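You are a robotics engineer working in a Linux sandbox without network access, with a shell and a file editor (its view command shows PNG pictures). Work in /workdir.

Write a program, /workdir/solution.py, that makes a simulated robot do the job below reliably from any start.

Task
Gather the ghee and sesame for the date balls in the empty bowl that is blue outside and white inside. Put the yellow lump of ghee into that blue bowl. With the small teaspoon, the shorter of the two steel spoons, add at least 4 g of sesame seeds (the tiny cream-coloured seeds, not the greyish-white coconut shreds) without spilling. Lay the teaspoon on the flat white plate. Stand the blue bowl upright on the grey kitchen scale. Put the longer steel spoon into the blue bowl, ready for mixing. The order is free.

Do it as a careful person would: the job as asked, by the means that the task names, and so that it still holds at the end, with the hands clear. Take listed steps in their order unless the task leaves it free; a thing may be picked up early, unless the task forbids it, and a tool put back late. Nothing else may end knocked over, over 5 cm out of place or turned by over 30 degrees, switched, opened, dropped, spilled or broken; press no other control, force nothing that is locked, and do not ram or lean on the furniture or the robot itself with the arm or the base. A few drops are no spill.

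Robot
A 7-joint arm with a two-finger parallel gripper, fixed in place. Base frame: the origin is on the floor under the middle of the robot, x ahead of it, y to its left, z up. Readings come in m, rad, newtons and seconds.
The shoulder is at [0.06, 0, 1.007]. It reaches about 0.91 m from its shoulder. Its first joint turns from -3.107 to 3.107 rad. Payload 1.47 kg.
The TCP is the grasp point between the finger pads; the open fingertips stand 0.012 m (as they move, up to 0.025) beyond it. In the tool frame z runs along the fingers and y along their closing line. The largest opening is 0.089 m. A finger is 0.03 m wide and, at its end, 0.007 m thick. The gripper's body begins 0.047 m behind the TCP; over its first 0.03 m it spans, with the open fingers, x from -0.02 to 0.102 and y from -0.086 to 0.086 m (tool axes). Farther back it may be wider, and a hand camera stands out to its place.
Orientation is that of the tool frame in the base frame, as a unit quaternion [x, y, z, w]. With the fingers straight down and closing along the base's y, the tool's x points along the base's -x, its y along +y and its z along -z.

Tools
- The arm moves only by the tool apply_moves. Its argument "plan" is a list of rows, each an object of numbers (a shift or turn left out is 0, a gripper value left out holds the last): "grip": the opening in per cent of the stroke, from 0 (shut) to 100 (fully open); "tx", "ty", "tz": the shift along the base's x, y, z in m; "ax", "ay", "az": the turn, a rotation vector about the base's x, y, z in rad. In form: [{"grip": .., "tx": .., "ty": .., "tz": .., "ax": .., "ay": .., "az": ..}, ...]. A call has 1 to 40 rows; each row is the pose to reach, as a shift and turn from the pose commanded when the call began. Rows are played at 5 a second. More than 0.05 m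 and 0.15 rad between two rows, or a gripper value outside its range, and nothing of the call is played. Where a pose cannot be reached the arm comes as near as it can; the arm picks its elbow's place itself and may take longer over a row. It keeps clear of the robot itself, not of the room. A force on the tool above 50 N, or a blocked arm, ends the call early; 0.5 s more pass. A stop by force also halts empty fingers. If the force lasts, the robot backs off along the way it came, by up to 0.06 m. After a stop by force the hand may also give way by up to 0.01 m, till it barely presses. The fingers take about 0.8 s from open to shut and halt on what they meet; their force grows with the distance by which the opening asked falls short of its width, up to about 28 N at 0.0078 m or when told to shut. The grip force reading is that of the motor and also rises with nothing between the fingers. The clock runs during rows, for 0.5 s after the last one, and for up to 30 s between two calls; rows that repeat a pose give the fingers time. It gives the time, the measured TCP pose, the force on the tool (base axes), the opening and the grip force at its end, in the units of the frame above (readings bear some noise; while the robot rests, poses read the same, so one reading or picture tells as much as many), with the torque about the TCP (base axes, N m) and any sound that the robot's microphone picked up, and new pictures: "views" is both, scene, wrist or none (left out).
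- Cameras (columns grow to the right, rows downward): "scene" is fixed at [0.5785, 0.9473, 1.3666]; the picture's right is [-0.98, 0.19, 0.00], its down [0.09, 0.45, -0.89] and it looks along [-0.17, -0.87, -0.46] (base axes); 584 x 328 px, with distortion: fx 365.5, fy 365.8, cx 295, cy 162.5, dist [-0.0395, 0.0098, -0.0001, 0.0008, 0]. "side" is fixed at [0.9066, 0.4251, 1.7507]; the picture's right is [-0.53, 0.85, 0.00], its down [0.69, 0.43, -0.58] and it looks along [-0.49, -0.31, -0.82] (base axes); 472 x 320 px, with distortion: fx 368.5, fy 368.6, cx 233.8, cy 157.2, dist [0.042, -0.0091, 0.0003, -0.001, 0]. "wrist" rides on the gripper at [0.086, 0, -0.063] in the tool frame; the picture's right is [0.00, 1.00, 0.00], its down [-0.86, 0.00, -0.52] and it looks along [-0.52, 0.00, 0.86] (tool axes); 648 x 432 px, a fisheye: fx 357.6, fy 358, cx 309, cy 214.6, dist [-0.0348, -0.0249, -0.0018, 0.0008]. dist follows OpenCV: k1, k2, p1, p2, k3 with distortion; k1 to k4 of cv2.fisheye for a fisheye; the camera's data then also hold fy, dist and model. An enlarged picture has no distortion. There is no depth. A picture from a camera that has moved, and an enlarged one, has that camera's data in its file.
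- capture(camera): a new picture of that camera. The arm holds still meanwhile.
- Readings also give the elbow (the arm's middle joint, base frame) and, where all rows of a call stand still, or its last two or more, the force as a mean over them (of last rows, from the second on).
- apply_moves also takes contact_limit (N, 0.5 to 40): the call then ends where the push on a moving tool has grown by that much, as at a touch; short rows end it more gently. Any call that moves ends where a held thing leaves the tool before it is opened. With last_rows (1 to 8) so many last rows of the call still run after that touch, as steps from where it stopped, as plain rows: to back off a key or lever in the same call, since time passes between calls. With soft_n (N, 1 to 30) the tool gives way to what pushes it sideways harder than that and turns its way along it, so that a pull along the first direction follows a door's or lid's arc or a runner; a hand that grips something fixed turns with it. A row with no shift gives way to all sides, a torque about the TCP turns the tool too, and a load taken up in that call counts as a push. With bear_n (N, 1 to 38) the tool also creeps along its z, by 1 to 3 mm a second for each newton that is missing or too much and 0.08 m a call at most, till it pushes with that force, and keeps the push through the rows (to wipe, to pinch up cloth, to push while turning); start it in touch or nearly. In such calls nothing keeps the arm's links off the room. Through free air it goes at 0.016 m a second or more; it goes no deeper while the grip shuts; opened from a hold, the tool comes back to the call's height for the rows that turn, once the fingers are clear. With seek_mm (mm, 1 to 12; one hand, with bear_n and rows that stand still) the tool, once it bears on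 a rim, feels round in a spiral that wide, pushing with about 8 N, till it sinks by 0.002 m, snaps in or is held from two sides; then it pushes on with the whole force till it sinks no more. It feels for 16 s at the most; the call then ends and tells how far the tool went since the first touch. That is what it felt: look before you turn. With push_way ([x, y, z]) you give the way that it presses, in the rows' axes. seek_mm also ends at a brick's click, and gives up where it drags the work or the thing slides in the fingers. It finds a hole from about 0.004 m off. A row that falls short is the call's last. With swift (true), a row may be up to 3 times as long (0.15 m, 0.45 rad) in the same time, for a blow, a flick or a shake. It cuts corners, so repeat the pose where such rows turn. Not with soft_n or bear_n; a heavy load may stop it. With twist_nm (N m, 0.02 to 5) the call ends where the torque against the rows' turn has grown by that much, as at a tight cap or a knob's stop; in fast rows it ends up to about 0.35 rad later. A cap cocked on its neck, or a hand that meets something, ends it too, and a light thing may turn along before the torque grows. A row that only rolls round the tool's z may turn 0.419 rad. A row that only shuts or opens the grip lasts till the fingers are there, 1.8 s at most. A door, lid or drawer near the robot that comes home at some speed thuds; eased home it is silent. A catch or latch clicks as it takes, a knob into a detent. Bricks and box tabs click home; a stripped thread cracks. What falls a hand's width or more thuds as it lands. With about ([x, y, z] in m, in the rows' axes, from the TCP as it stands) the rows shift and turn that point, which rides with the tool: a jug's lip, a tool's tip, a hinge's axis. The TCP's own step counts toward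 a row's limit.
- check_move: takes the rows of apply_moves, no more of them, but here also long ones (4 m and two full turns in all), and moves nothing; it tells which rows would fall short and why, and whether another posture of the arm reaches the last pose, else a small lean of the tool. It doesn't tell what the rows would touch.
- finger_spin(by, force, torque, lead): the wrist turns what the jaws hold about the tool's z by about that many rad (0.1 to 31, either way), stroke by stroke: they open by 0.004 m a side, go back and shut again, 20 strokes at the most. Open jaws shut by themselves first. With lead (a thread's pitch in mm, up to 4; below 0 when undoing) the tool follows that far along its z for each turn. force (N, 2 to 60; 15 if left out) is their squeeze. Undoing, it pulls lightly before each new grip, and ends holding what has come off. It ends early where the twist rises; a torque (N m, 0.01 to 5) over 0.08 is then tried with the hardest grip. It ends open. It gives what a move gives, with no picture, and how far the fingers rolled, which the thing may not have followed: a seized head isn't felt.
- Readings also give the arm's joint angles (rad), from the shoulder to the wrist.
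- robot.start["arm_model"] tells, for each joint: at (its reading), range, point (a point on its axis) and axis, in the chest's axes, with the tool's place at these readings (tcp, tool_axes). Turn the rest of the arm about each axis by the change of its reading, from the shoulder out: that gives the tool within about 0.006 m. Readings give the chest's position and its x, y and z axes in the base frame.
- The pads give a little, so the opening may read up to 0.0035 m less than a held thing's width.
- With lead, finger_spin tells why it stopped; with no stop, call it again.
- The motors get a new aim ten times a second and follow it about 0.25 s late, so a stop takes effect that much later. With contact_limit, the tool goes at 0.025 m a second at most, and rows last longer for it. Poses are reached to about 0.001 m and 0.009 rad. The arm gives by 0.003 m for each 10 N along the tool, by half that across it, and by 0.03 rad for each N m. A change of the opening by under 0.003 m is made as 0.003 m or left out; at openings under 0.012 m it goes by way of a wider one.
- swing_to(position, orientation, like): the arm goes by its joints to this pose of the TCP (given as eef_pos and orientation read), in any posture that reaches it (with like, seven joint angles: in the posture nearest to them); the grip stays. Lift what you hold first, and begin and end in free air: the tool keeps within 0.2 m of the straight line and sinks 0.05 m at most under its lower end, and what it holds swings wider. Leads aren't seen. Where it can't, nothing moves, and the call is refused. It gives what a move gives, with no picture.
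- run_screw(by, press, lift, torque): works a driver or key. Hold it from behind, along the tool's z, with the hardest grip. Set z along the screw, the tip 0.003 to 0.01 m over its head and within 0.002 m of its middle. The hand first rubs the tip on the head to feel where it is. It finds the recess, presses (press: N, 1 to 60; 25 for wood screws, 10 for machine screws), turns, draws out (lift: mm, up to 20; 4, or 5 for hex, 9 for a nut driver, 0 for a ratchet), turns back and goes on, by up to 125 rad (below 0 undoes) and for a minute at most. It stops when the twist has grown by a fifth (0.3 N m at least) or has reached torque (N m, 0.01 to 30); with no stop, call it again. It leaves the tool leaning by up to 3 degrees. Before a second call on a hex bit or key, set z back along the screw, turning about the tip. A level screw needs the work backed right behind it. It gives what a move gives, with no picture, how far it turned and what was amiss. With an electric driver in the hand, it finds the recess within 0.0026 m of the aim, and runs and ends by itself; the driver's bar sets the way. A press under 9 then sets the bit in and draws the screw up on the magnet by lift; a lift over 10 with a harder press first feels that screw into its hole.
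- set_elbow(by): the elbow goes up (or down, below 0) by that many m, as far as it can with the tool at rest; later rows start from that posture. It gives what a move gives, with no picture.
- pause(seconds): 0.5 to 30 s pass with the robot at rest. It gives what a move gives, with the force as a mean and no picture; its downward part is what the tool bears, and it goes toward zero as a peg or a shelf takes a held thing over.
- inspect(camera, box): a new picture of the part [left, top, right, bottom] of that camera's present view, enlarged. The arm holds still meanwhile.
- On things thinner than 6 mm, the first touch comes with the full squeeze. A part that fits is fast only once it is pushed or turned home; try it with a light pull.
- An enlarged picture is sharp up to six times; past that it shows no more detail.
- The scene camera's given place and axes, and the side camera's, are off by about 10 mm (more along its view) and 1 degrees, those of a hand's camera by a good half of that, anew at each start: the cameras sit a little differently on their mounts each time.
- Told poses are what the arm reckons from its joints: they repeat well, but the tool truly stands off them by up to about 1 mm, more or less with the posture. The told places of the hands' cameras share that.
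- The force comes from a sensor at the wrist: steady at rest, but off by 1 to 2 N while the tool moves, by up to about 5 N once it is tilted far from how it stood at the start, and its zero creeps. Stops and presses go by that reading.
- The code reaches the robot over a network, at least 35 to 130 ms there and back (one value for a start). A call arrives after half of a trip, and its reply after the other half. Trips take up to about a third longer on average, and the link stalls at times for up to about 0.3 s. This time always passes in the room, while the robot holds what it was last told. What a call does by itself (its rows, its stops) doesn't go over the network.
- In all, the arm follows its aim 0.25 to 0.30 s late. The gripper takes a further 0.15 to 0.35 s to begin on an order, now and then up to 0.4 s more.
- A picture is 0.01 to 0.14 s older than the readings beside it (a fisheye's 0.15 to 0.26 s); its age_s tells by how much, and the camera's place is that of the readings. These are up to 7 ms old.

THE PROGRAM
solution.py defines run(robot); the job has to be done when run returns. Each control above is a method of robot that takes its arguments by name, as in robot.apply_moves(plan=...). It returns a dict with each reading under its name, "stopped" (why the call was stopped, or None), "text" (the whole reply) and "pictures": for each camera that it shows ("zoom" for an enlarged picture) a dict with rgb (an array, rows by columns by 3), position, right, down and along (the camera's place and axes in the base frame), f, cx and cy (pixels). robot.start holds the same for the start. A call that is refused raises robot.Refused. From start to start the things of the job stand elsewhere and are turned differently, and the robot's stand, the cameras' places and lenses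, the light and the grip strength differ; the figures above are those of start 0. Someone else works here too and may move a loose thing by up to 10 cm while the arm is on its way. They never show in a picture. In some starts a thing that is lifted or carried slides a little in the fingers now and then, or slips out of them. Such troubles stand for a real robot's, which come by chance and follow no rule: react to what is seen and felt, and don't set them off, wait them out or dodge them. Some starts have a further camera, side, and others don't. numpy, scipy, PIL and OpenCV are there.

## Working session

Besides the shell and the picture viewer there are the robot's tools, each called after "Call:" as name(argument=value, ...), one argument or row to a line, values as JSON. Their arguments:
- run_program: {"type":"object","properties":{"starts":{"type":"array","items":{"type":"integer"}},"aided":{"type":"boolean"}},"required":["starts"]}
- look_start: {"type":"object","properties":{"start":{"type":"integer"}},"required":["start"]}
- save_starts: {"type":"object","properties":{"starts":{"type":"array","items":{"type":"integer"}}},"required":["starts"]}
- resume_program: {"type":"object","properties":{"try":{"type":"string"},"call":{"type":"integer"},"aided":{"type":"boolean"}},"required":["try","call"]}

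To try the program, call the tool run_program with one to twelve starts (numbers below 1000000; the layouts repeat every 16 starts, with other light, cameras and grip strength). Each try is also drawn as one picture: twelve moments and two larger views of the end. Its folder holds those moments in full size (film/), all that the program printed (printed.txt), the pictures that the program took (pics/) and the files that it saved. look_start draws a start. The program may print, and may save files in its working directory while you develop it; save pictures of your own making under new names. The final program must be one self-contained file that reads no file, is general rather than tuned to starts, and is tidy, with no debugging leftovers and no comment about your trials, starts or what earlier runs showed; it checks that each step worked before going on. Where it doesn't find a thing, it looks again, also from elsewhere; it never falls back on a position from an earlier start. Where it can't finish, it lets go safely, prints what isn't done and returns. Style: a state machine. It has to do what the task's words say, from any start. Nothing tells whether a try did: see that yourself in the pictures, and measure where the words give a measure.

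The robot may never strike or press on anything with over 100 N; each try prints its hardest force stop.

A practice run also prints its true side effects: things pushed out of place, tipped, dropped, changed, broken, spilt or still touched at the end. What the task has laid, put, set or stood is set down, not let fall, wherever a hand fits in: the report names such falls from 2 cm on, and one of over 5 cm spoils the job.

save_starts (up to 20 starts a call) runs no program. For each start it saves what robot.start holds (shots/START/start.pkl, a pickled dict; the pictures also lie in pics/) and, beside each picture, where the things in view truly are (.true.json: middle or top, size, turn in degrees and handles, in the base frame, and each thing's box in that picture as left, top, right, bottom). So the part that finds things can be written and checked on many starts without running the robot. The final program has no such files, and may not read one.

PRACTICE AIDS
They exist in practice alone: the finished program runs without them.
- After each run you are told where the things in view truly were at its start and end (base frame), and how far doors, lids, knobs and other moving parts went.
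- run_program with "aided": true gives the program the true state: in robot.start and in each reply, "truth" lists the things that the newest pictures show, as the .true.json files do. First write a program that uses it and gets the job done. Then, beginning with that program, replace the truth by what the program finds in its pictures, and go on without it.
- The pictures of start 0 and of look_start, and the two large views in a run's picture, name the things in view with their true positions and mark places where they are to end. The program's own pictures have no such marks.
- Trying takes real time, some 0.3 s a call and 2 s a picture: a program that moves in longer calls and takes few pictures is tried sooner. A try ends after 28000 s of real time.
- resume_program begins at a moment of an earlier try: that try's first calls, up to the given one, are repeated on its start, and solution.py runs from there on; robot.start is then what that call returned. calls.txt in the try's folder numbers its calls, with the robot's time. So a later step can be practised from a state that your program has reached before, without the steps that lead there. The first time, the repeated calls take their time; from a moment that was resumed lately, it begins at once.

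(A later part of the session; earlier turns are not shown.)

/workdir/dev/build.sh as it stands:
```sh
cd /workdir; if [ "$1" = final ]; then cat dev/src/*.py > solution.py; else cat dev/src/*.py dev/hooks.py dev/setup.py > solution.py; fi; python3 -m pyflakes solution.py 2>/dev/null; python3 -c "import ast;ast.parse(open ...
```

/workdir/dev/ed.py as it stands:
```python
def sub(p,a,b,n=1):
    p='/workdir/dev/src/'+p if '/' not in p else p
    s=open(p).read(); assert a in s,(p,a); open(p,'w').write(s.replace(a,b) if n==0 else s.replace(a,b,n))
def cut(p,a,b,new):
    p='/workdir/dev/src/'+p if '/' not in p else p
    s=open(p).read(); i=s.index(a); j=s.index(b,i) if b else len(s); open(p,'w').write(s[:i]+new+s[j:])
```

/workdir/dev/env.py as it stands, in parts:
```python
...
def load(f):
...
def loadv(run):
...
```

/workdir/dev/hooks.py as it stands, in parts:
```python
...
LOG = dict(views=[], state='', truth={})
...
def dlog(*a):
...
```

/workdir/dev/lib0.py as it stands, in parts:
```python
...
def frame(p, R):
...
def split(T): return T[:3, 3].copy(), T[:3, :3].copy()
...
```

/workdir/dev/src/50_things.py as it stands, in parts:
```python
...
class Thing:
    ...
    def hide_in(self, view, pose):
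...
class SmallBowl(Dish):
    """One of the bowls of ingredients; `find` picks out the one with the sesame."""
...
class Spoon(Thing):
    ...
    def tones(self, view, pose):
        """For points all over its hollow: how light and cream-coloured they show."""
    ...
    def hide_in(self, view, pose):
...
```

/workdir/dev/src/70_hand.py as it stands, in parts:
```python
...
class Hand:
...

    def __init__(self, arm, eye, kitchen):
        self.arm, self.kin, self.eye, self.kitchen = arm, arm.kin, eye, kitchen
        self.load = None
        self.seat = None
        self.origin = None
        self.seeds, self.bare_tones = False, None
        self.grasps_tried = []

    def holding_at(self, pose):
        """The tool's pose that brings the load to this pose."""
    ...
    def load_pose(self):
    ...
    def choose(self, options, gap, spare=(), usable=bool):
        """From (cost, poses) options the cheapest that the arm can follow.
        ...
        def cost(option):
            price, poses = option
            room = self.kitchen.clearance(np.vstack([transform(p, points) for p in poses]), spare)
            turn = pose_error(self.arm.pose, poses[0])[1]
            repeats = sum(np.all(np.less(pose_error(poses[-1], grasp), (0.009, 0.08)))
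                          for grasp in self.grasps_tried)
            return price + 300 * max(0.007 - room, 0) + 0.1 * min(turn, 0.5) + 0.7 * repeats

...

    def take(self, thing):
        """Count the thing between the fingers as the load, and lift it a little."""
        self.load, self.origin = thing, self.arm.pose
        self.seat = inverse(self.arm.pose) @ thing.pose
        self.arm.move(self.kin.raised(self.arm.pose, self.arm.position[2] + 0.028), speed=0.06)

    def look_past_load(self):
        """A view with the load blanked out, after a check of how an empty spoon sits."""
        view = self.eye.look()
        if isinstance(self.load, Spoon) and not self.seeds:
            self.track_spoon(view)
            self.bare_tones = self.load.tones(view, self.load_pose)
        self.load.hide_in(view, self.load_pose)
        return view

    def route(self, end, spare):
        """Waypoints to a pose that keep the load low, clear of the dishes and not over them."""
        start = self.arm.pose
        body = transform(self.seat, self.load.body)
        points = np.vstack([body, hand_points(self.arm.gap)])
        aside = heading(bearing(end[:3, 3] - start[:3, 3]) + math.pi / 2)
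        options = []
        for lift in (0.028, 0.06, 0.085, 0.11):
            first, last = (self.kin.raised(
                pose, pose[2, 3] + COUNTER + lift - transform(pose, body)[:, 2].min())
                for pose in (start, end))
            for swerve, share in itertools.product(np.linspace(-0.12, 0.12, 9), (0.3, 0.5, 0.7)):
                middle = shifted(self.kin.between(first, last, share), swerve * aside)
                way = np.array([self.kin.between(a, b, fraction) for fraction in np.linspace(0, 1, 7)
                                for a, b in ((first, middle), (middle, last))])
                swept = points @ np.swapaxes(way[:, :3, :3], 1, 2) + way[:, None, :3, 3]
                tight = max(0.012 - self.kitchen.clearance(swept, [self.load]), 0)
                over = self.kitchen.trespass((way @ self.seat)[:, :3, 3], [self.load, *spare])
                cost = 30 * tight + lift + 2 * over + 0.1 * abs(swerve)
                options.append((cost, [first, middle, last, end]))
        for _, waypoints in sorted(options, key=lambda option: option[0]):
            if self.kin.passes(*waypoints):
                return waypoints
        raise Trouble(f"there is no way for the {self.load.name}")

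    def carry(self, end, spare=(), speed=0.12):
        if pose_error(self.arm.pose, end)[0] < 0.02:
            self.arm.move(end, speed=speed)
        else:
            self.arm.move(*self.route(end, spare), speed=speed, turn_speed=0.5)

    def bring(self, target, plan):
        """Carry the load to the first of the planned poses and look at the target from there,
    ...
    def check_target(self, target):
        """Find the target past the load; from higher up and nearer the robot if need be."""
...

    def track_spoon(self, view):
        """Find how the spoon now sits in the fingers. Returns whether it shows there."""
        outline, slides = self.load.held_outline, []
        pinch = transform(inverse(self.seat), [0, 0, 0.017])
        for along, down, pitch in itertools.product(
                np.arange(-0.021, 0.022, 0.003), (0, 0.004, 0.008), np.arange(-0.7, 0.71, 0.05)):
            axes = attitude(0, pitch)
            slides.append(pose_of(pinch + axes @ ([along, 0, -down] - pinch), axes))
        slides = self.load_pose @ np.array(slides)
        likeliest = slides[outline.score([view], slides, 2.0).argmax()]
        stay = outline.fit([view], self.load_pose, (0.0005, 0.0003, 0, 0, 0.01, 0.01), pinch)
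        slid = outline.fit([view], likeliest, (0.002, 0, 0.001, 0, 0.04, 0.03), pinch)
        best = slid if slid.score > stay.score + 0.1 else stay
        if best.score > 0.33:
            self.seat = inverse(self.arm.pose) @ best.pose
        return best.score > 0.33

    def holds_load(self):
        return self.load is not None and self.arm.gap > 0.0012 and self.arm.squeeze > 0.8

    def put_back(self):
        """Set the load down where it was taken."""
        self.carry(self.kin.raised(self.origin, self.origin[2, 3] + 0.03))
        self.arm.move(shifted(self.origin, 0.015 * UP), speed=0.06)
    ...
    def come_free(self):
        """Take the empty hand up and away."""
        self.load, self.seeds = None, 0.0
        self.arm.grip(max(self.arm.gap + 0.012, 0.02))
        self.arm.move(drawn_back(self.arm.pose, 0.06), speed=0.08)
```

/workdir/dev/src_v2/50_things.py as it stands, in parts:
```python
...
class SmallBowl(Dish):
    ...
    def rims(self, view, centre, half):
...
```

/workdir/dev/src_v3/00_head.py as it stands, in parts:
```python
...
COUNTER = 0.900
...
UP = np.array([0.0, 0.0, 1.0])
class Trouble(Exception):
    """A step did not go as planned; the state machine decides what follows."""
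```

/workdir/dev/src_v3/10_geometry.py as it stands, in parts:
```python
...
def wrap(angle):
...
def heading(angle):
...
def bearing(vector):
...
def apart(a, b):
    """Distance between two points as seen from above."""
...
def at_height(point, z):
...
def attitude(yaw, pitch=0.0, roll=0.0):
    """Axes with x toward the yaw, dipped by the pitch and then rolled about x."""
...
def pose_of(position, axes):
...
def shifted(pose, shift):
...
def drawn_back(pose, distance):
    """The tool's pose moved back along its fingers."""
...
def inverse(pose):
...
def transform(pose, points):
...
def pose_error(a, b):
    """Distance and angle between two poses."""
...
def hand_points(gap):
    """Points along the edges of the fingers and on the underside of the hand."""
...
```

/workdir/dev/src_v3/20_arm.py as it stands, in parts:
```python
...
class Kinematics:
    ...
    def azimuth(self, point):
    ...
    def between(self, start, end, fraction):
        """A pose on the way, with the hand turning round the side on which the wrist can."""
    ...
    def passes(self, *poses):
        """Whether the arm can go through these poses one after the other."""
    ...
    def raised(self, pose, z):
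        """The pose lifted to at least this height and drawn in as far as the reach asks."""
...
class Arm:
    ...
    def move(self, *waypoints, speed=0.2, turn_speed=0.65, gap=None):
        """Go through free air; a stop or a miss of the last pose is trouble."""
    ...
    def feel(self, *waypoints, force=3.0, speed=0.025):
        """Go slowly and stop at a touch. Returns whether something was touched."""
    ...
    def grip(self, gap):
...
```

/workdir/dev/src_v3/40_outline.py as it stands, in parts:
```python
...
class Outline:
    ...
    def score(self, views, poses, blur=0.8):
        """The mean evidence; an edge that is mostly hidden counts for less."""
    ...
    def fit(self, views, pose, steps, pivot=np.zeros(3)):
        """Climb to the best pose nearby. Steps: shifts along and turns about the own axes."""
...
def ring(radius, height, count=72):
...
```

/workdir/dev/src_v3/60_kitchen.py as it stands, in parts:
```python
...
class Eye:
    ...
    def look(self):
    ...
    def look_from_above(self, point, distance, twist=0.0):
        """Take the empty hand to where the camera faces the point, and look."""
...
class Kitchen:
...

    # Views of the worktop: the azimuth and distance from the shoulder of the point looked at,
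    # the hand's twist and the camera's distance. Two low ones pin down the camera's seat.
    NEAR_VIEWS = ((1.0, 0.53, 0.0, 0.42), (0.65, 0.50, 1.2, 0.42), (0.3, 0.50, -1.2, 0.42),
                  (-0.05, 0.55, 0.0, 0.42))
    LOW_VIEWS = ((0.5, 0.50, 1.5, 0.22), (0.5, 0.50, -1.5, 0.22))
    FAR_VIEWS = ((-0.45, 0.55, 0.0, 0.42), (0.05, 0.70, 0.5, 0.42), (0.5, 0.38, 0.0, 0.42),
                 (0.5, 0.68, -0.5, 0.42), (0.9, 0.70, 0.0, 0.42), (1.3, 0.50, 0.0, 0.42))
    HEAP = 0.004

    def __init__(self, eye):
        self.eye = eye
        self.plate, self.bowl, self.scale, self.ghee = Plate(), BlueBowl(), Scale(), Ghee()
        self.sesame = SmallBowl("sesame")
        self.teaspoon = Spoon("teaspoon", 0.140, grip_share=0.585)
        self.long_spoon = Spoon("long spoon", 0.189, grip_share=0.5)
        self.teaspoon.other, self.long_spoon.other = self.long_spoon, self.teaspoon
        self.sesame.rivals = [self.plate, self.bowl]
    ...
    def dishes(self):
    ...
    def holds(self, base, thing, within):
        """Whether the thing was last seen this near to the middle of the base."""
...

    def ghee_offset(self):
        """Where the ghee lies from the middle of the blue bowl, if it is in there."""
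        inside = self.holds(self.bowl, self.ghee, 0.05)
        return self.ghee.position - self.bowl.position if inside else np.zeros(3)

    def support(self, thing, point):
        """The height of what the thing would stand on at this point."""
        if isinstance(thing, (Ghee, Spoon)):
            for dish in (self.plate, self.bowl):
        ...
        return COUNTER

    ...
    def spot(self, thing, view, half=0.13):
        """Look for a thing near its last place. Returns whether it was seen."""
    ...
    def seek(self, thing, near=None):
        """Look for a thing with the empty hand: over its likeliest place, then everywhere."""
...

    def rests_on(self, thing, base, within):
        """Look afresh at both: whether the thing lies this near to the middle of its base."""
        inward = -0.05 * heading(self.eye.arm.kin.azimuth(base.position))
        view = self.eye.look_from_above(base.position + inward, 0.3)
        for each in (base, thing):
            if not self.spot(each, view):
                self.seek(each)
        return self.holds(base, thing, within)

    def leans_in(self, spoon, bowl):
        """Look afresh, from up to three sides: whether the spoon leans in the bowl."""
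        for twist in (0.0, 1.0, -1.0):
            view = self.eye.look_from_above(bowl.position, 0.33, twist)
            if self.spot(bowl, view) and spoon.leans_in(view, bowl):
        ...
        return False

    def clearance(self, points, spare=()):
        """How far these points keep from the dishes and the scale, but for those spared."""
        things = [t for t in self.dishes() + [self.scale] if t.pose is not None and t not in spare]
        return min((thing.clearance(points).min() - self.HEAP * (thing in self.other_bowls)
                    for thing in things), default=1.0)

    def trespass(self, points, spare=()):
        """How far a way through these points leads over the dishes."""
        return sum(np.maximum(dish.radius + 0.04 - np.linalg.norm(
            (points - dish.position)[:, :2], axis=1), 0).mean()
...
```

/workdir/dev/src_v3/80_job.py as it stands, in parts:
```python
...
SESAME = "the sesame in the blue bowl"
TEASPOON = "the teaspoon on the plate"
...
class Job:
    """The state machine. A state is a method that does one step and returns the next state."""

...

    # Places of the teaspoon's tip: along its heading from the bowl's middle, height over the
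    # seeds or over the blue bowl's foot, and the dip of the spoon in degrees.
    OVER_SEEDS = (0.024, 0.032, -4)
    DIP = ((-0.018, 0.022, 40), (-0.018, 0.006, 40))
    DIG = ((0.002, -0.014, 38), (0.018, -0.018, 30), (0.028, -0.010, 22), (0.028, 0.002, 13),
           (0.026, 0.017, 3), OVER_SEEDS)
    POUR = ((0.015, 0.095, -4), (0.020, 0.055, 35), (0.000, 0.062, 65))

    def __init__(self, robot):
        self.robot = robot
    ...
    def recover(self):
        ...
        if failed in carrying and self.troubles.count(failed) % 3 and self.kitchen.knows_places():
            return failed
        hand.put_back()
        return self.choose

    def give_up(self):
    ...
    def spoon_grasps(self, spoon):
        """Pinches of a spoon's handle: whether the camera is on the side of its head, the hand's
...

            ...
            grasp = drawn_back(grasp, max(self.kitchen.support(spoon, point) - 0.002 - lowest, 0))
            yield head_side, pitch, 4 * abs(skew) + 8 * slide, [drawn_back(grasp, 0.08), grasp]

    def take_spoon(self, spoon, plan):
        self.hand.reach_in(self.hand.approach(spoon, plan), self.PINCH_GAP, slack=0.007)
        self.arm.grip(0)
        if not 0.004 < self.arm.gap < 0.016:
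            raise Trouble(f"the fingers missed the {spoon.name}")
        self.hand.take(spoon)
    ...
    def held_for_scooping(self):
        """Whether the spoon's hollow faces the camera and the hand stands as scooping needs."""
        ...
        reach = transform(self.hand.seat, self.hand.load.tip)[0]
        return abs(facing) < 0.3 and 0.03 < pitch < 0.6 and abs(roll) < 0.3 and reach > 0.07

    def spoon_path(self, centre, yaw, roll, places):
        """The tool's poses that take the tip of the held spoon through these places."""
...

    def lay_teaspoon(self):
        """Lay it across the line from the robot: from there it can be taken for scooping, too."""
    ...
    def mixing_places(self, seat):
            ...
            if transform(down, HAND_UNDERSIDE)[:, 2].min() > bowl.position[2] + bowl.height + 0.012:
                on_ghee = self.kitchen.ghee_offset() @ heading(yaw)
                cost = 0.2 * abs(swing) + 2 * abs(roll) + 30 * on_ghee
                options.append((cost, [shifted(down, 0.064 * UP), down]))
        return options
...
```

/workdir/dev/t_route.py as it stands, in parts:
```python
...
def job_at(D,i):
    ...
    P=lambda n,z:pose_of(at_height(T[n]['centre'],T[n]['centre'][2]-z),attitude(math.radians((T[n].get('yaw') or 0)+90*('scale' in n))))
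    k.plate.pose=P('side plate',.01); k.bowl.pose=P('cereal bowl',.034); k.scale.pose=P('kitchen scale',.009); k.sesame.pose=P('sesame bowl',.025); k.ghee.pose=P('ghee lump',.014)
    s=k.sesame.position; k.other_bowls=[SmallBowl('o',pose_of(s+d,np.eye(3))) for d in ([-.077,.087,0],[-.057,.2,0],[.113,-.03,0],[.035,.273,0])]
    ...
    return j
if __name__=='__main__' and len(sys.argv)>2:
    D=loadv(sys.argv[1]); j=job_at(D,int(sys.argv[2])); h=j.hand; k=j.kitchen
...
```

```bash
cd /workdir; cat > /tmp/e.py <<'EOF'
exec(open('/workdir/dev/ed.py').read())
# kitchen
sub('60_kitchen.py',"    HEAP = 0.004\n","")
cut('60_kitchen.py','    def rests_on(','    def leans_in(','''    def rests_on(self, thing, base, within):
        """Look afresh at both: whether the thing lies this near to the middle of its base."""
        inward = -0.05 * heading(self.eye.arm.kin.azimuth(base.position))
        view = self.eye.look_from_above(base.position + inward, 0.32)
        if self.spot(thing, view):
            thing.hide_in(view, thing.pose)
        else:
            self.seek(thing)
        if not self.spot(base, view):
            self.seek(base)
        return self.holds(base, thing, within)

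''')
cut('60_kitchen.py','    def clearance(','    def trespass(','''    def clearance(self, points, spare=()):
        """How far each set of points keeps from the dishes and the scale, but for those spared."""
        room = np.ones(points.shape[:-2])
        for thing in self.dishes() + [self.scale]:
            if thing.pose is not None and thing not in spare:
                room = np.minimum(room, thing.clearance(points).min(axis=-1))
        return room

''')
# hand
sub('70_hand.py',"self.seeds, self.bare_tones = False, None","self.seeds = False")
sub('70_hand.py',"300 * max(0.007 - room, 0)","400 * max(0.004 - room, 0)")
cut('70_hand.py','    def take(self','    def carry(','''    def take(self, thing):
        """Count the thing between the fingers as the load, and lift it a little."""
        self.load, self.seat = thing, inverse(self.arm.pose) @ thing.pose
        self.origin = self.out_from_under()
        self.arm.move(self.origin, self.kin.raised(self.origin, self.origin[2, 3] + 0.028), speed=0.06)

    def bulk(self):
        """Points on the hand and on its load, in the tool frame."""
        return np.vstack([transform(self.seat, self.load.body), hand_points(self.arm.gap)])

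    def out_from_under(self):
        """The nearest pose at this height from which the load rises past the dishes' rims."""
        kitchen, points = self.kitchen, transform(self.arm.pose, self.bulk())
        bases = [dish for dish in kitchen.dishes() if kitchen.holds(dish, self.load, dish.radius)]
        for distance, way in itertools.product(np.arange(0, 0.065, 0.005), ring(1, 0, 16)):
            if kitchen.clearance(points + distance * way, bases + [kitchen.scale]) > 0.002:
                return shifted(self.arm.pose, distance * way + min(distance, 0.002) * UP)
        return self.arm.pose

    def look_past_load(self):
        """A view with the load blanked out, after a check of how a bare spoon sits."""
        view = self.eye.look()
        if isinstance(self.load, Spoon) and not self.seeds:
            self.track_spoon(view)
        self.load.hide_in(view, self.load_pose)
        return view

    def route(self, end, spare):
        """Waypoints to a pose that keep the load low, clear of the dishes and not over them."""
        start, points = self.arm.pose, self.bulk()
        body = transform(self.seat, self.load.body)
        aside = heading(bearing(end[:3, 3] - start[:3, 3]) + math.pi / 2)
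        options = []
        for lift in (0.028, 0.06, 0.085, 0.11):
            first, last = (self.kin.raised(
                pose, pose[2, 3] + COUNTER + lift - transform(pose, body)[:, 2].min())
                for pose in (start, end))
            for swerve, share in itertools.product(np.linspace(-0.12, 0.12, 9), (0.3, 0.5, 0.7)):
                middle = shifted(self.kin.between(first, last, share), swerve * aside)
                way = np.array([self.kin.between(a, b, fraction) for fraction in np.linspace(0, 1, 9)
                                for a, b in ((first, middle), (middle, last))])
                swept = points @ np.swapaxes(way[:, :3, :3], 1, 2) + way[:, None, :3, 3]
                room = self.kitchen.clearance(swept, [self.load])
                tight = 30 * max(0.012 - room.min(), 0) + 15 * np.maximum(0.03 - room, 0).mean()
                over = self.kitchen.trespass((way @ self.seat)[:, :3, 3], [self.load, *spare])
                cost = tight + lift + 2 * over + 0.1 * abs(swerve)
                options.append((cost, [first, middle, last, end]))
        for _, waypoints in sorted(options, key=lambda option: option[0]):
            if self.kin.passes(*waypoints):
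                return waypoints
        raise Trouble(f"there is no way for the {self.load.name}")

''')
cut('70_hand.py','    def track_spoon(','    def holds_load(','''    def track_spoon(self, view):
        """Find how the spoon now sits in the fingers. Returns whether it shows there."""
        outline, before, slides = self.load.held_outline, self.load_pose, []
        pinch = transform(inverse(self.seat), [0, 0, 0.017])
        for along, down, pitch in itertools.product(
                np.arange(-0.018, 0.019, 0.002), (0, 0.003), np.arange(-0.4, 0.81, 0.04)):
            axes = attitude(0, pitch)
            slides.append(before @ pose_of(pinch + axes @ ([along, 0, -down] - pinch), axes))
        likeliest = np.argsort(-outline.score([view], np.array(slides), 2.0))[:4]
        fits = [outline.fit([view], slides[k], (0.002, 0.0005, 0.0007, 0, 0.04, 0.03), pinch)
                for k in likeliest]
        fits.append(outline.fit([view], before, (0.0005, 0.0003, 0, 0, 0.01, 0.01), pinch))

        def credit(fit):
            slip = np.linalg.norm(transform(fit.pose - before, pinch))
            return fit.score - 8 * slip - 0.25 * pose_error(fit.pose, before)[1]

        best = max(fits, key=credit)
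        if best.score > 0.33:
            self.seat = inverse(self.arm.pose) @ best.pose
        return best.score > 0.33

''')
sub('70_hand.py',"self.load, self.seeds = None, 0.0","self.load, self.seeds = None, False")
# job
cut('80_job.py','    # Places of the teaspoon','    def __init__','''    # Places of the teaspoon's tip: along its heading from the bowl's middle, height over the
    # bowl's foot, and the spoon's dip and roll in degrees.
    DIP = ((0.024, 0.078, -4, 0), (-0.018, 0.062, 40, 0), (-0.018, 0.046, 40, 0))
    DIG = ((0.002, 0.026, 38, 0), (0.018, 0.022, 30, 0), (0.028, 0.030, 22, 0),
           (0.028, 0.042, 13, 0), (0.024, 0.060, 3, 0))
    SHED = ((0.020, 0.066, 10, 0), (0.020, 0.076, 0, 8), (0.020, 0.076, 0, -8), (0.020, 0.085, -6, 0))
    POUR = ((0.015, 0.105, -6, 0), (0.020, 0.058, 35, 0), (0.000, 0.062, 65, 0))

''')
sub('80_job.py',"""            return failed
        hand.put_back()""","""            return failed
        if hand.seeds and self.kitchen.sesame.pose is not None:
            self.tip_into(self.kitchen.sesame)
        hand.put_back()""")
sub('80_job.py',"4 * abs(skew) + 8 * slide","6 * abs(skew) + 8 * slide")
sub('80_job.py',"""slack=0.007)
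        self.arm.grip(0)""","""slack=0.007)
        self.arm.grip(0.014)
        self.arm.feel(drawn_back(self.arm.pose, -0.002), force=1.5)
        self.arm.grip(0)""")
sub('80_job.py',"abs(roll) < 0.3 and reach > 0.07","abs(roll) < 0.2 and reach > 0.065")
cut('80_job.py','    def spoon_path(','    def lay_teaspoon(','''    def spoon_path(self, centre, yaw, lean, places):
        """The tool's poses that take the tip of the held spoon through these places."""
        poses = []
        for along, height, dip, roll in places:
            axes = attitude(yaw, 0, lean) @ attitude(0, *np.radians([dip, roll]))
            tip = centre + along * heading(yaw) + height * UP
            poses.append(self.hand.holding_at(pose_of(tip - axes @ self.hand.load.tip, axes)))
        return poses

    def scooping_path(self):
        """Scoops run across the line from the robot, each in a lane of its own."""
        sesame, options = self.kitchen.sesame, []
        lane = (0.0, -0.011, 0.011)[self.scoops % 3]
        for side, twist, lean in itertools.product((-1, 1), (1.5, 1.3, 1.7, 1.1), (0, 0.08, 0.16, 0.24)):
            yaw = self.kin.azimuth(sesame.position) + side * twist
            centre = sesame.position + lane * heading(yaw + math.pi / 2)
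            path = self.spoon_path(centre, yaw, -side * lean, self.DIP + self.DIG + self.SHED)
            turn = abs(wrap(yaw - bearing(self.hand.load_pose[:3, 0])))
            options.append((0.15 * turn + 0.4 * abs(twist - 1.5) + 3 * lean, path))
        return self.hand.choose(options, self.arm.gap, [sesame])

    def scoop(self):
        path = self.hand.bring(self.kitchen.sesame, self.scooping_path)
        if not self.hand.seeds and not self.held_for_scooping():
            return self.lay_teaspoon
        dip, dig, shed = path[:len(self.DIP)], path[len(self.DIP):-len(self.SHED)], path[-len(self.SHED):]
        self.scoops, self.hand.seeds = self.scoops + 1, True
        self.arm.move(*dip, speed=0.07, turn_speed=0.5)
        if self.arm.feel(*dig, force=9.0, speed=0.02):
            raise Trouble("the teaspoon met something hard")
        for pose in shed:
            self.arm.move(pose, speed=0.06, turn_speed=0.4)
        return self.pour

    def tip_into(self, bowl):
        """Carry the teaspoon level to a bowl and empty it. Returns views from before and after."""
        hand = self.hand
        yaw, lean = bearing(hand.load_pose[:3, 0]), math.asin(hand.load_pose[2, 1])

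        def plan():
            centre = bowl.position - 0.6 * self.kitchen.ghee_offset(bowl)
            return hand.choose([(abs(turn), self.spoon_path(centre, yaw + turn, lean, self.POUR))
                                for turn in np.linspace(-0.9, 0.9, 7)], self.arm.gap, [bowl])

        over = plan()[0]
        self.arm.move(self.kin.raised(self.arm.pose, over[2, 3]), over, speed=0.06, turn_speed=0.25)
        before = hand.check_target(bowl)
        path = plan()
        self.arm.move(*path, speed=0.04, turn_speed=0.4)
        self.arm.move(*path[1::-1], speed=0.1)
        hand.seeds = False
        return before, hand.look_past_load()

    def pour(self):
        """The share of the hollow that the seeds covered gives a low estimate of their grams."""
        views = self.tip_into(self.kitchen.bowl)
        loaded, bare = (self.hand.load.tones(view, view.hand @ self.hand.seat) for view in views)
        covered = np.mean(loaded > 1.25 * bare + 10)
        if covered < 0.35:
            return self.lay_teaspoon
        self.seeds_poured += self.HEAPED_SPOONFUL * covered ** 2
        if self.seeds_poured < self.SEEDS_WANTED:
            return self.scoop
        self.done.add(SESAME)
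        self.goal = TEASPOON
        return self.lay_teaspoon

''')
cut('60_kitchen.py','    def ghee_offset(','    def support(','''    def ghee_offset(self, bowl):
        """Where the ghee lies from the middle of a bowl, as seen from above, if it is in there."""
        inside = self.holds(bowl, self.ghee, 0.05)
        return at_height(self.ghee.position - bowl.position, 0) if inside else np.zeros(3)

''')
sub('80_job.py',"self.kitchen.ghee_offset() @ heading(yaw)","self.kitchen.ghee_offset(bowl) @ heading(yaw)")
sub('80_job.py',"shifted(down, 0.064 * UP)","shifted(down, 0.08 * UP)")
EOF
python /tmp/e.py
cat > dev/setup.py <<'EOF'
def setup(job):
    w = job.tip_into
    def tip(bowl):
        views = w(bowl); a, b = (job.hand.load.tones(v, v.hand @ job.hand.seat) for v in views); c = round(float(np.mean(a > 1.25 * b + 10)), 2)
        dlog('   covered', c); LOG.setdefault('cov', []).append(c)
        return views
    job.tip_into = tip
EOF
bash dev/build.sh
python - <<'EOF'
exec(open('/workdir/dev/env.py').read())
sp=kitchen().teaspoon
for run in sorted(glob.glob('runs/01[456]_start*/views.pkl')):
    D=loadv(run.split('/')[1]); out=[]
    for a,b in zip(D,D[1:]):
        if a['tag']==b['tag']=='pour' and a['load'] and b['load']:
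            A,B=(sp.tones(x['view'],x['pose']@x['seat']) for x in (a,b)); out.append((round(float(np.mean(A>1.25*B+10)),2),int(np.median(A)),int(np.median(B))))
    print(run.split('/')[1],out)
EOF
```

```text
014_start105 [(0.77, 202, 115), (0.0, 115, 124), (0.0, 124, 121), (0.0, 121, 116), (0.0, 116, 121), (0.0, 209, 201), (0.0, 201, 194), (0.0, 194, 200)]
014_start107 [(0.84, 248, 111), (0.67, 222, 110), (0.77, 247, 114)]
014_start114 []
014_start20 [(0.64, 189, 101), (0.0, 101, 103), (0.14, 103, 95), (0.0, 95, 97), (0.0, 97, 93), (0.87, 208, 96), (0.0, 96, 100), (0.02, 100, 94), (0.0, 94, 96), (0.0, 96, 101), (0.83, 210, 98), (0.0, 98, 97), (0.0, 97, 97), (0.0, 97, 91), (0.0, 91, 99), (0.6, 189, 90), (0.0, 90, 103), (0.01, 103, 93), (0.0, 93, 100), (0.0, 100, 94), (0.46, 152, 99), (0.0, 99, 105), (0.11, 105, 103), (0.0, 103, 95), (0.0, 95, 101), (0.63, 196, 100), (0.0, 100, 97), (0.0, 97, 103), (0.02, 103, 88), (0.0, 88, 93)]
015_start105 []
015_start108 [(0.81, 194, 100), (0.82, 212, 96), (0.77, 212, 103)]
015_start109 []
015_start111 [(0.79, 225, 120), (0.79, 233, 112), (0.77, 220, 112)]
015_start112 [(0.97, 256, 100), (0.94, 237, 94), (0.79, 220, 111)]
015_start114 []
016_start105 [(0.92, 260, 124), (0.85, 247, 128), (0.91, 261, 131)]
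016_start106 [(0.9, 261, 115), (0.68, 234, 113), (0.68, 248, 117), (0.47, 194, 114), (0.51, 224, 116)]
016_start109 [(0.95, 255, 112), (0.75, 236, 108), (0.87, 251, 102), (0.52, 212, 116)]
016_start110 []
016_start113 [(0.84, 255, 122), (0.7, 249, 121), (0.81, 253, 118)]
016_start114 [(0.92, 274, 139)]
```

```bash
cd /workdir; cat > dev/t_plan.py <<'EOF'
exec(open('/workdir/dev/env.py').read())
import json
def job_for(n):
    class R: start=pickle.load(open(f'/workdir/shots/{n}/start.pkl','rb')); Refused=KeyError
    j=Job(R); k=j.kitchen; T={}
    for f in glob.glob(f'/workdir/shots/{n}/pics/*.true.json'):
        d=json.load(open(f)); T.update({t['name']:t for t in (d if isinstance(d,list) else d.get('things',d))})
    P=lambda n,z:pose_of(at_height(T[n]['centre'],T[n]['centre'][2]-z),attitude(math.radians((T[n].get('yaw') or 0)+90*('scale' in n))))
    for t,n,z in ((k.plate,'side plate',.01),(k.bowl,'cereal bowl',.034),(k.scale,'kitchen scale',.009),(k.sesame,'sesame bowl',.025),(k.ghee,'ghee lump',.014),(k.teaspoon,'teaspoon',.007),(k.long_spoon,'spoon',.009)):
        if n in T: t.pose=P(n,z)
    if k.sesame.pose is not None: k.other_bowls=[SmallBowl('o',pose_of(k.sesame.position+d,np.eye(3))) for d in ([-.077,.087,0],[-.057,.2,0],[.113,-.03,0],[.035,.273,0])]
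    return j
def put(j,pose,gap): j.arm.reading=dict(j.arm.reading,eef_pos=pose[:3,3],orientation=Rotation.from_matrix(pose[:3,:3]).as_quat(),finger_gap=gap)
if __name__=='__main__' and len(sys.argv)>1:
  for n in range(16):
    j=job_for(n); k=j.kitchen; h=j.hand; sp=k.teaspoon
    if k.sesame.pose is None: print(n,'no sesame'); continue
    sp.pose=pose_of(k.plate.position+.005*UP,attitude(j.kin.azimuth(k.plate.position)+1.6))
    g=[p for hs,pitch,price,p in j.spoon_grasps(sp) if hs and pitch==.15 and price==0][0][-1]; put(j,g,.0075); h.load=sp; h.seat=inverse(g)@sp.pose; out=[]; base=k.sesame.pose
    for d in (0,.04,.07,.1):
        k.sesame.pose=shifted(base,d*heading(j.kin.azimuth(base[:3,3])-1.0))
        try: p=j.scooping_path(); L=p[0]@h.seat; out.append((round(wrap(bearing(L[:3,0])-j.kin.azimuth(k.sesame.position)),1),round(math.asin(L[2,1]),2),round(float(min(k.clearance(transform(q,hand_points(.0075)),[k.sesame]) for q in p)),3)))
        except Trouble: out.append(None)
    print(n,round(apart(base[:3,3],j.kin.shoulder),3),out)
EOF
python dev/t_plan.py go
```

```text
0 0.644 [(1.3, -0.0, 0.032), (1.3, -0.08, 0.021), (1.3, -0.16, 0.018), (1.5, -0.24, 0.072)]
1 0.663 [(1.3, -0.08, 0.029), (1.3, -0.16, 0.018), (1.5, -0.24, 0.007), None]
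2 0.663 [(1.3, -0.08, 0.029), (1.3, -0.16, 0.018), (1.5, -0.24, 0.007), None]
3 0.619 [(1.5, -0.0, 0.028), (1.3, -0.0, 0.015), (1.3, -0.08, 0.013), (1.5, -0.16, 0.075)]
4 0.643 [(1.3, 0.0, 0.032), (1.3, -0.08, 0.012), (1.3, -0.16, 0.045), (1.5, -0.24, 0.071)]
5 0.643 [(1.3, 0.0, 0.032), (1.3, -0.08, 0.012), (1.3, -0.16, 0.045), (1.5, -0.24, 0.071)]
6 0.643 [(1.3, 0.0, 0.032), (1.3, -0.08, 0.012), (1.3, -0.16, 0.045), (1.5, -0.24, 0.071)]
7 0.596 [(1.5, 0.0, 0.024), (1.5, -0.0, 0.007), (1.3, -0.0, 0.054), (1.5, -0.08, 0.077)]
8 0.643 [(1.3, 0.0, 0.032), (1.3, -0.08, 0.012), (1.3, -0.16, 0.045), (1.5, -0.24, 0.071)]
9 0.663 [(1.3, -0.08, 0.029), (1.3, -0.16, 0.018), (1.5, -0.24, 0.007), None]
10 0.619 [(1.5, 0.0, 0.028), (1.3, 0.0, 0.015), (1.3, -0.08, 0.013), (1.5, -0.16, 0.071)]
11 0.643 [(1.3, 0.0, 0.032), (1.3, -0.08, 0.012), (1.3, -0.16, 0.043), (1.5, -0.24, 0.061)]
12 0.644 [(1.3, -0.0, 0.032), (1.3, -0.08, 0.021), (1.3, -0.16, 0.018), (1.5, -0.24, 0.072)]
13 0.663 [(1.3, -0.08, 0.029), (1.3, -0.16, 0.018), (1.5, -0.24, 0.007), None]
14 0.596 [(1.5, -0.0, 0.024), (1.5, -0.0, 0.007), (1.3, -0.0, 0.054), (1.5, -0.08, 0.077)]
15 0.596 [(1.5, -0.0, 0.024), (1.5, -0.0, 0.007), (1.3, -0.0, 0.054), (1.5, -0.08, 0.077)]
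```

```bash
cd /workdir; python - <<'EOF'
exec(open('/workdir/dev/ed.py').read())
sub('80_job.py',"(0, 0.08, 0.16, 0.24)):","np.arange(0, 0.33, 0.08)):")
EOF
bash dev/build.sh
```

```text
(no output)
```

Call:
run_program(
  starts=[105,110,114,115,117,119],
  aided=true,
)

```text
start 105: the program ran to its end; ended at 338 s after 178 calls; force stops 0; side effects: none; picture: runs/019_start105/film.png
truly, at the start (base frame, m): ghee lump middle [0.319, 0.318, 0.919]; cereal bowl middle [0.41, 0.106, 0.934], turned 28.0 degrees; teaspoon middle [0.534, 0.453, 0.907], turned -140.0 degrees; sesame bowl middle [0.688, 0.213, 0.925], turned -45.0 degrees; side plate middle [0.318, 0.318, 0.91], turned -45.0 degrees; kitchen scale pan top [0.425, 0.597, 0.918], turned -41.0 degrees; spoon middle [0.677, 0.021, 0.909], turned -76.0 degrees
truly, at the end (base frame, m): ghee lump middle [0.437, 0.606, 0.94]; cereal bowl middle [0.424, 0.595, 0.952], turned 68.0 degrees; teaspoon middle [0.318, 0.319, 0.913], turned -41.0 degrees; sesame bowl middle [0.688, 0.213, 0.925], turned -45.0 degrees; side plate middle [0.318, 0.318, 0.91], turned -45.0 degrees; kitchen scale pan top [0.425, 0.597, 0.918], turned -41.0 degrees; spoon middle [0.447, 0.633, 0.975], turned -121.0 degrees; kitchen scale middle [0.413, 0.584, 0.909], turned -41.0 degrees; kitchen scale tare button middle [0.399, 0.483, 0.919], slid to -0.0 (shut 0.0, open 0.002); grinder lid middle [0.657, 0.785, 1.093], turned -45.0 degrees; pulse key middle [0.594, 0.722, 0.931], slid to -0.0 (shut 0.0, open 0.002); grinder jug middle [0.673, 0.77, 1.029], turned -45.0 degrees; pistachio bowl middle [0.631, 0.413, 0.925], turned -45.0 degrees; walnut piece middle [0.575, 0.319, 0.932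], turned -19.0 degrees; walnut piece middle [0.614, 0.34, 0.931], turned -45.0 degrees; walnut piece middle [0.603, 0.328, 0.927], turned -46.0 degrees
truly, parts that move: kitchen scale tare button slides from 0 (shut) to 2 (open) mm: -0 at the start, -0 to -0 on the way, -0 at the end; top left island unit drawer slides from 0 (shut) to 475 (open) mm: 0 at the start, 0 to 0 on the way, 0 at the end; pulse key slides from 0 (shut) to 2 (open) mm: -0 at the start, -0 to -0 on the way, -0 at the end
The job is done.
tries [1, 2, 1, 1] scoops 2 seeds 6.5 [0.93, 0.88] t 337.5

start 110: the program ran to its end; ended at 317 s after 157 calls; force stops 0; side effects: none; picture: runs/019_start110/film.png
truly, at the start (base frame, m): ghee lump middle [0.248, 0.318, 0.919]; cereal bowl middle [0.383, 0.137, 0.934], turned -135.0 degrees; teaspoon middle [0.503, 0.493, 0.907], turned 46.0 degrees; sesame bowl middle [0.617, 0.213, 0.925], turned -45.0 degrees; side plate middle [0.247, 0.318, 0.91], turned -45.0 degrees; kitchen scale pan top [0.355, 0.597, 0.918], turned -41.0 degrees; spoon middle [0.595, -0.061, 0.909], turned 146.0 degrees; walnut half middle [0.527, 0.271, 0.93], turned -54.0 degrees; walnut half middle [0.525, 0.29, 0.933], turned -46.0 degrees; walnut piece middle [0.508, 0.303, 0.929], turned -42.0 degrees; walnut half middle [0.549, 0.281, 0.932], turned -54.0 degrees; walnut piece middle [0.504, 0.319, 0.932], turned -19.0 degrees; walnut piece middle [0.521, 0.318, 0.927], turned -20.0 degrees; walnut bowl middle [0.54, 0.3, 0.925], turned -45.0 degrees; walnut piece middle [0.542, 0.305, 0.929], turned -52.0 degrees
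truly, at the end (base frame, m): ghee lump middle [0.358, 0.614, 0.94]; cereal bowl middle [0.355, 0.597, 0.952], turned -71.0 degrees; teaspoon middle [0.249, 0.32, 0.913], turned 151.0 degrees; sesame bowl middle [0.617, 0.213, 0.925], turned -45.0 degrees; side plate middle [0.247, 0.318, 0.91], turned -45.0 degrees; kitchen scale pan top [0.355, 0.597, 0.918], turned -41.0 degrees; spoon middle [0.375, 0.635, 0.975], turned -115.0 degrees; kitchen scale middle [0.343, 0.584, 0.909], turned -41.0 degrees; kitchen scale tare button middle [0.328, 0.483, 0.919], slid to -0.0 (shut 0.0, open 0.002); grinder lid middle [0.587, 0.785, 1.093], turned -45.0 degrees; pulse key middle [0.524, 0.722, 0.931], slid to -0.0 (shut 0.0, open 0.002); grinder jug middle [0.602, 0.77, 1.029], turned -45.0 degrees; pistachio bowl middle [0.561, 0.413, 0.925], turned -45.0 degrees; walnut piece middle [0.504, 0.319, 0.932], turned -19.0 degrees; walnut piece middle [0.544, 0.34, 0.931], turned -45.0 degrees; walnut piece middle [0.532, 0.328, 0.927], turned -46.0 degrees
truly, parts that move: kitchen scale tare button slides from 0 (shut) to 2 (open) mm: -0 at the start, -0 to -0 on the way, -0 at the end; pulse key slides from 0 (shut) to 2 (open) mm: -0 at the start, -0 to -0 on the way, -0 at the end
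The job is done.
tries [1, 1, 1, 1] scoops 3 seeds 7.2 [0.73, 0.81, 0.77] t 317.1

start 114: the program ran to its end; ended at 256 s after 160 calls; force stops 0; side effects: teaspoon was dropped, not set down; teaspoon was let fall 5 cm into its place; picture: runs/019_start114/film.png
truly, at the start (base frame, m): ghee lump middle [0.319, 0.318, 0.919]; cereal bowl middle [0.407, 0.13, 0.934], turned -127.0 degrees; teaspoon middle [0.502, 0.484, 0.907], turned -124.0 degrees; sesame bowl middle [0.688, 0.213, 0.925], turned -45.0 degrees; side plate middle [0.318, 0.318, 0.91], turned -45.0 degrees; kitchen scale pan top [0.425, 0.597, 0.918], turned -41.0 degrees; spoon middle [0.549, -0.012, 0.909], turned -128.0 degrees
truly, at the end (base frame, m): ghee lump middle [0.422, 0.136, 0.923]; cereal bowl middle [0.407, 0.13, 0.934], turned -127.0 degrees; teaspoon middle [0.403, 0.417, 0.918], turned -82.0 degrees; sesame bowl middle [0.688, 0.213, 0.925], turned -45.0 degrees; side plate middle [0.318, 0.318, 0.91], turned -45.0 degrees; kitchen scale pan top [0.425, 0.597, 0.918], turned -41.0 degrees; spoon middle [0.549, -0.012, 0.909], turned -128.0 degrees
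truly, parts that move: kitchen scale tare button slides from 0 (shut) to 2 (open) mm: -0 at the start, -0 to -0 on the way, -0 at the end
Trouble in put_ghee: the ghee met something before it was down
Trouble in put_ghee: the ghee met something before it was down
Trouble in put_ghee: the ghee met something before it was down
Trouble in lay_teaspoon: stopped in row 12: the held thing left the tool; the commanded pose is now the measured one
Trouble in take_teaspoon: the place is out of reach
Trouble in take_teaspoon: the place is out of reach
Trouble in take_teaspoon: the place is out of reach
Trouble in take_teaspoon: the place is out of reach
Trouble in take_teaspoon: the place is out of reach
Trouble in take_teaspoon: the place is out of reach
Trouble in recover: the arm fell short of its aim
Trouble in recover: the arm fell short of its aim
Trouble in recover: the arm fell short of its aim
Not done: the sesame in the blue bowl; the teaspoon on the plate; the blue bowl on the scale; the long spoon in the blue bowl
tries [2, 7] scoops 0 seeds 0.0 None t 255.7

start 115: the program ran to its end; ended at 421 s after 216 calls; force stops 0; side effects: rolling plate was pushed out of place; picture: runs/019_start115/film.png
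truly, at the start (base frame, m): ghee lump middle [0.284, 0.283, 0.919]; cereal bowl middle [0.416, 0.095, 0.934], turned 11.0 degrees; teaspoon middle [0.479, 0.458, 0.907], turned -143.0 degrees; sesame bowl middle [0.653, 0.178, 0.925], turned -45.0 degrees; side plate middle [0.283, 0.283, 0.91], turned -45.0 degrees; kitchen scale pan top [0.39, 0.562, 0.918], turned -41.0 degrees; spoon middle [0.64, -0.044, 0.909], turned -117.0 degrees; kitchen scale tare button middle [0.363, 0.447, 0.919], slid to -0.0 (shut 0.0, open 0.002); walnut piece middle [0.539, 0.284, 0.932], turned -19.0 degrees; walnut piece middle [0.544, 0.268, 0.929], turned -42.0 degrees; walnut piece middle [0.557, 0.282, 0.927], turned -20.0 degrees; walnut half middle [0.561, 0.255, 0.933], turned -46.0 degrees; walnut half middle [0.562, 0.236, 0.93], turned -54.0 degrees; walnut piece middle [0.568, 0.292, 0.927], turned -46.0 degrees; walnut piece middle [0.579, 0.305, 0.931], turned -45.0 degrees; walnut piece middle [0.583, 0.291, 0.934], turned -48.0 degrees
truly, at the end (base frame, m): ghee lump middle [0.409, 0.567, 0.939]; cereal bowl middle [0.4, 0.554, 0.952], turned 47.0 degrees; teaspoon middle [0.251, 0.311, 0.913], turned 177.0 degrees; sesame bowl middle [0.653, 0.178, 0.925], turned -45.0 degrees; side plate middle [0.251, 0.31, 0.91], turned -12.0 degrees; kitchen scale pan top [0.39, 0.562, 0.918], turned -41.0 degrees; spoon middle [0.423, 0.589, 0.975], turned -122.0 degrees; kitchen scale middle [0.378, 0.548, 0.909], turned -41.0 degrees; kitchen scale tare button middle [0.363, 0.447, 0.919], slid to -0.0 (shut 0.0, open 0.002); grinder lid middle [0.622, 0.75, 1.093], turned -45.0 degrees; pulse key middle [0.559, 0.687, 0.931], slid to -0.0 (shut 0.0, open 0.002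); pistachio bowl middle [0.596, 0.378, 0.925], turned -45.0 degrees; grinder jug middle [0.637, 0.735, 1.029], turned -45.0 degrees; walnut piece middle [0.539, 0.284, 0.932], turned -19.0 degrees; walnut piece middle [0.579, 0.305, 0.931], turned -45.0 degrees; walnut piece middle [0.568, 0.292, 0.927], turned -46.0 degrees
truly, parts that move: kitchen scale tare button slides from 0 (shut) to 2 (open) mm: -0 at the start, -0 to -0 on the way, -0 at the end; pulse key slides from 0 (shut) to 2 (open) mm: -0 at the start, -0 to -0 on the way, -0 at the end
Trouble in take_teaspoon: stopped in row 5: the held thing left the tool; the commanded pose is now the measured one
Trouble in take_teaspoon: the fingers missed the teaspoon
Trouble in take_teaspoon: the teaspoon does not show between the fingers
The job is done.
tries [1, 4, 1, 1] scoops 3 seeds 8.1 [0.87, 0.72, 0.85] t 420.6

start 117: the program ran to its end; ended at 282 s after 144 calls; force stops 0; side effects: none; picture: runs/019_start117/film.png
truly, at the start (base frame, m): ghee lump middle [0.284, 0.354, 0.919]; cereal bowl middle [0.384, 0.147, 0.934], turned -115.0 degrees; teaspoon middle [0.496, 0.512, 0.907], turned 32.0 degrees; sesame bowl middle [0.653, 0.249, 0.925], turned -45.0 degrees; side plate middle [0.283, 0.354, 0.91], turned -45.0 degrees; kitchen scale pan top [0.39, 0.632, 0.918], turned -41.0 degrees; spoon middle [0.728, 0.008, 0.909], turned 147.0 degrees
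truly, at the end (base frame, m): ghee lump middle [0.402, 0.644, 0.939]; cereal bowl middle [0.391, 0.632, 0.952], turned -79.0 degrees; teaspoon middle [0.283, 0.354, 0.913], turned 149.0 degrees; sesame bowl middle [0.653, 0.249, 0.925], turned -45.0 degrees; side plate middle [0.283, 0.354, 0.91], turned -45.0 degrees; kitchen scale pan top [0.39, 0.632, 0.918], turned -41.0 degrees; spoon middle [0.41, 0.67, 0.975], turned -119.0 degrees; kitchen scale middle [0.378, 0.619, 0.909], turned -41.0 degrees; kitchen scale tare button middle [0.363, 0.518, 0.919], slid to -0.0 (shut 0.0, open 0.002); grinder lid middle [0.622, 0.821, 1.093], turned -45.0 degrees; pulse key middle [0.559, 0.758, 0.931], slid to -0.0 (shut 0.0, open 0.002); grinder jug middle [0.637, 0.805, 1.029], turned -45.0 degrees; pistachio bowl middle [0.596, 0.449, 0.925], turned -45.0 degrees; walnut piece middle [0.539, 0.354, 0.932], turned -19.0 degrees; walnut piece middle [0.579, 0.375, 0.931], turned -45.0 degrees; walnut piece middle [0.568, 0.363, 0.927], turned -46.0 degrees
truly, parts that move: kitchen scale tare button slides from 0 (shut) to 2 (open) mm: -0 at the start, -0 to -0 on the way, -0 at the end; pulse key slides from 0 (shut) to 2 (open) mm: -0 at the start, -0 to -0 on the way, -0 at the end
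The job is done.
tries [1, 1, 1, 1] scoops 2 seeds 5.6 [0.85, 0.82] t 281.6

start 119: the program ran to its end; ended at 387 s after 206 calls; force stops 0; side effects: teaspoon was dropped, not set down; teaspoon was let fall 7 cm into its place; picture: runs/019_start119/film.png
truly, at the start (base frame, m): ghee lump middle [0.248, 0.318, 0.919]; cereal bowl middle [0.357, 0.091, 0.934], turned -33.0 degrees; teaspoon middle [0.429, 0.439, 0.907], turned -127.0 degrees; sesame bowl middle [0.617, 0.213, 0.925], turned -45.0 degrees; side plate middle [0.247, 0.318, 0.91], turned -45.0 degrees; kitchen scale pan top [0.355, 0.597, 0.918], turned -41.0 degrees; spoon middle [0.605, -0.012, 0.909], turned -84.0 degrees; kitchen scale tare button middle [0.328, 0.483, 0.919], slid to -0.0 (shut 0.0, open 0.002); walnut piece middle [0.504, 0.319, 0.932], turned -19.0 degrees; walnut piece middle [0.508, 0.303, 0.929], turned -42.0 degrees; walnut half middle [0.525, 0.29, 0.933], turned -46.0 degrees; walnut piece middle [0.521, 0.318, 0.927], turned -20.0 degrees; walnut half middle [0.527, 0.271, 0.93], turned -54.0 degrees; walnut piece middle [0.542, 0.305, 0.929], turned -52.0 degrees; walnut piece middle [0.548, 0.326, 0.934], turned -48.0 degrees; walnut piece middle [0.544, 0.34, 0.931], turned -45.0 degrees
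truly, at the end (base frame, m): ghee lump middle [0.35, 0.614, 0.94]; cereal bowl middle [0.352, 0.597, 0.952], turned 60.0 degrees; teaspoon middle [0.248, 0.318, 0.913], turned -31.0 degrees; sesame bowl middle [0.617, 0.213, 0.925], turned -45.0 degrees; side plate middle [0.247, 0.318, 0.91], turned -45.0 degrees; kitchen scale pan top [0.355, 0.597, 0.918], turned -41.0 degrees; spoon middle [0.355, 0.639, 0.977], turned -92.0 degrees; kitchen scale middle [0.343, 0.583, 0.909], turned -41.0 degrees; kitchen scale tare button middle [0.328, 0.483, 0.919], slid to -0.0 (shut 0.0, open 0.002); grinder lid middle [0.587, 0.785, 1.093], turned -45.0 degrees; pulse key middle [0.524, 0.722, 0.931], slid to -0.0 (shut 0.0, open 0.002); pistachio bowl middle [0.561, 0.413, 0.925], turned -45.0 degrees; grinder jug middle [0.602, 0.77, 1.029], turned -45.0 degrees; walnut piece middle [0.504, 0.319, 0.932], turned -19.0 degrees; walnut piece middle [0.544, 0.34, 0.931], turned -45.0 degrees; walnut piece middle [0.532, 0.328, 0.927], turned -46.0 degrees
truly, parts that move: kitchen scale tare button slides from 0 (shut) to 2 (open) mm: -0 at the start, -0 to -0 on the way, -0 at the end; pulse key slides from 0 (shut) to 2 (open) mm: -0 at the start, -0 to -0 on the way, -0 at the end
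Trouble in scoop: stopped in row 7: the held thing left the tool; the commanded pose is now the measured one
The job is done.
tries [1, 3, 1, 1] scoops 2 seeds 5.9 [0.9, 0.81] t 387.3
```

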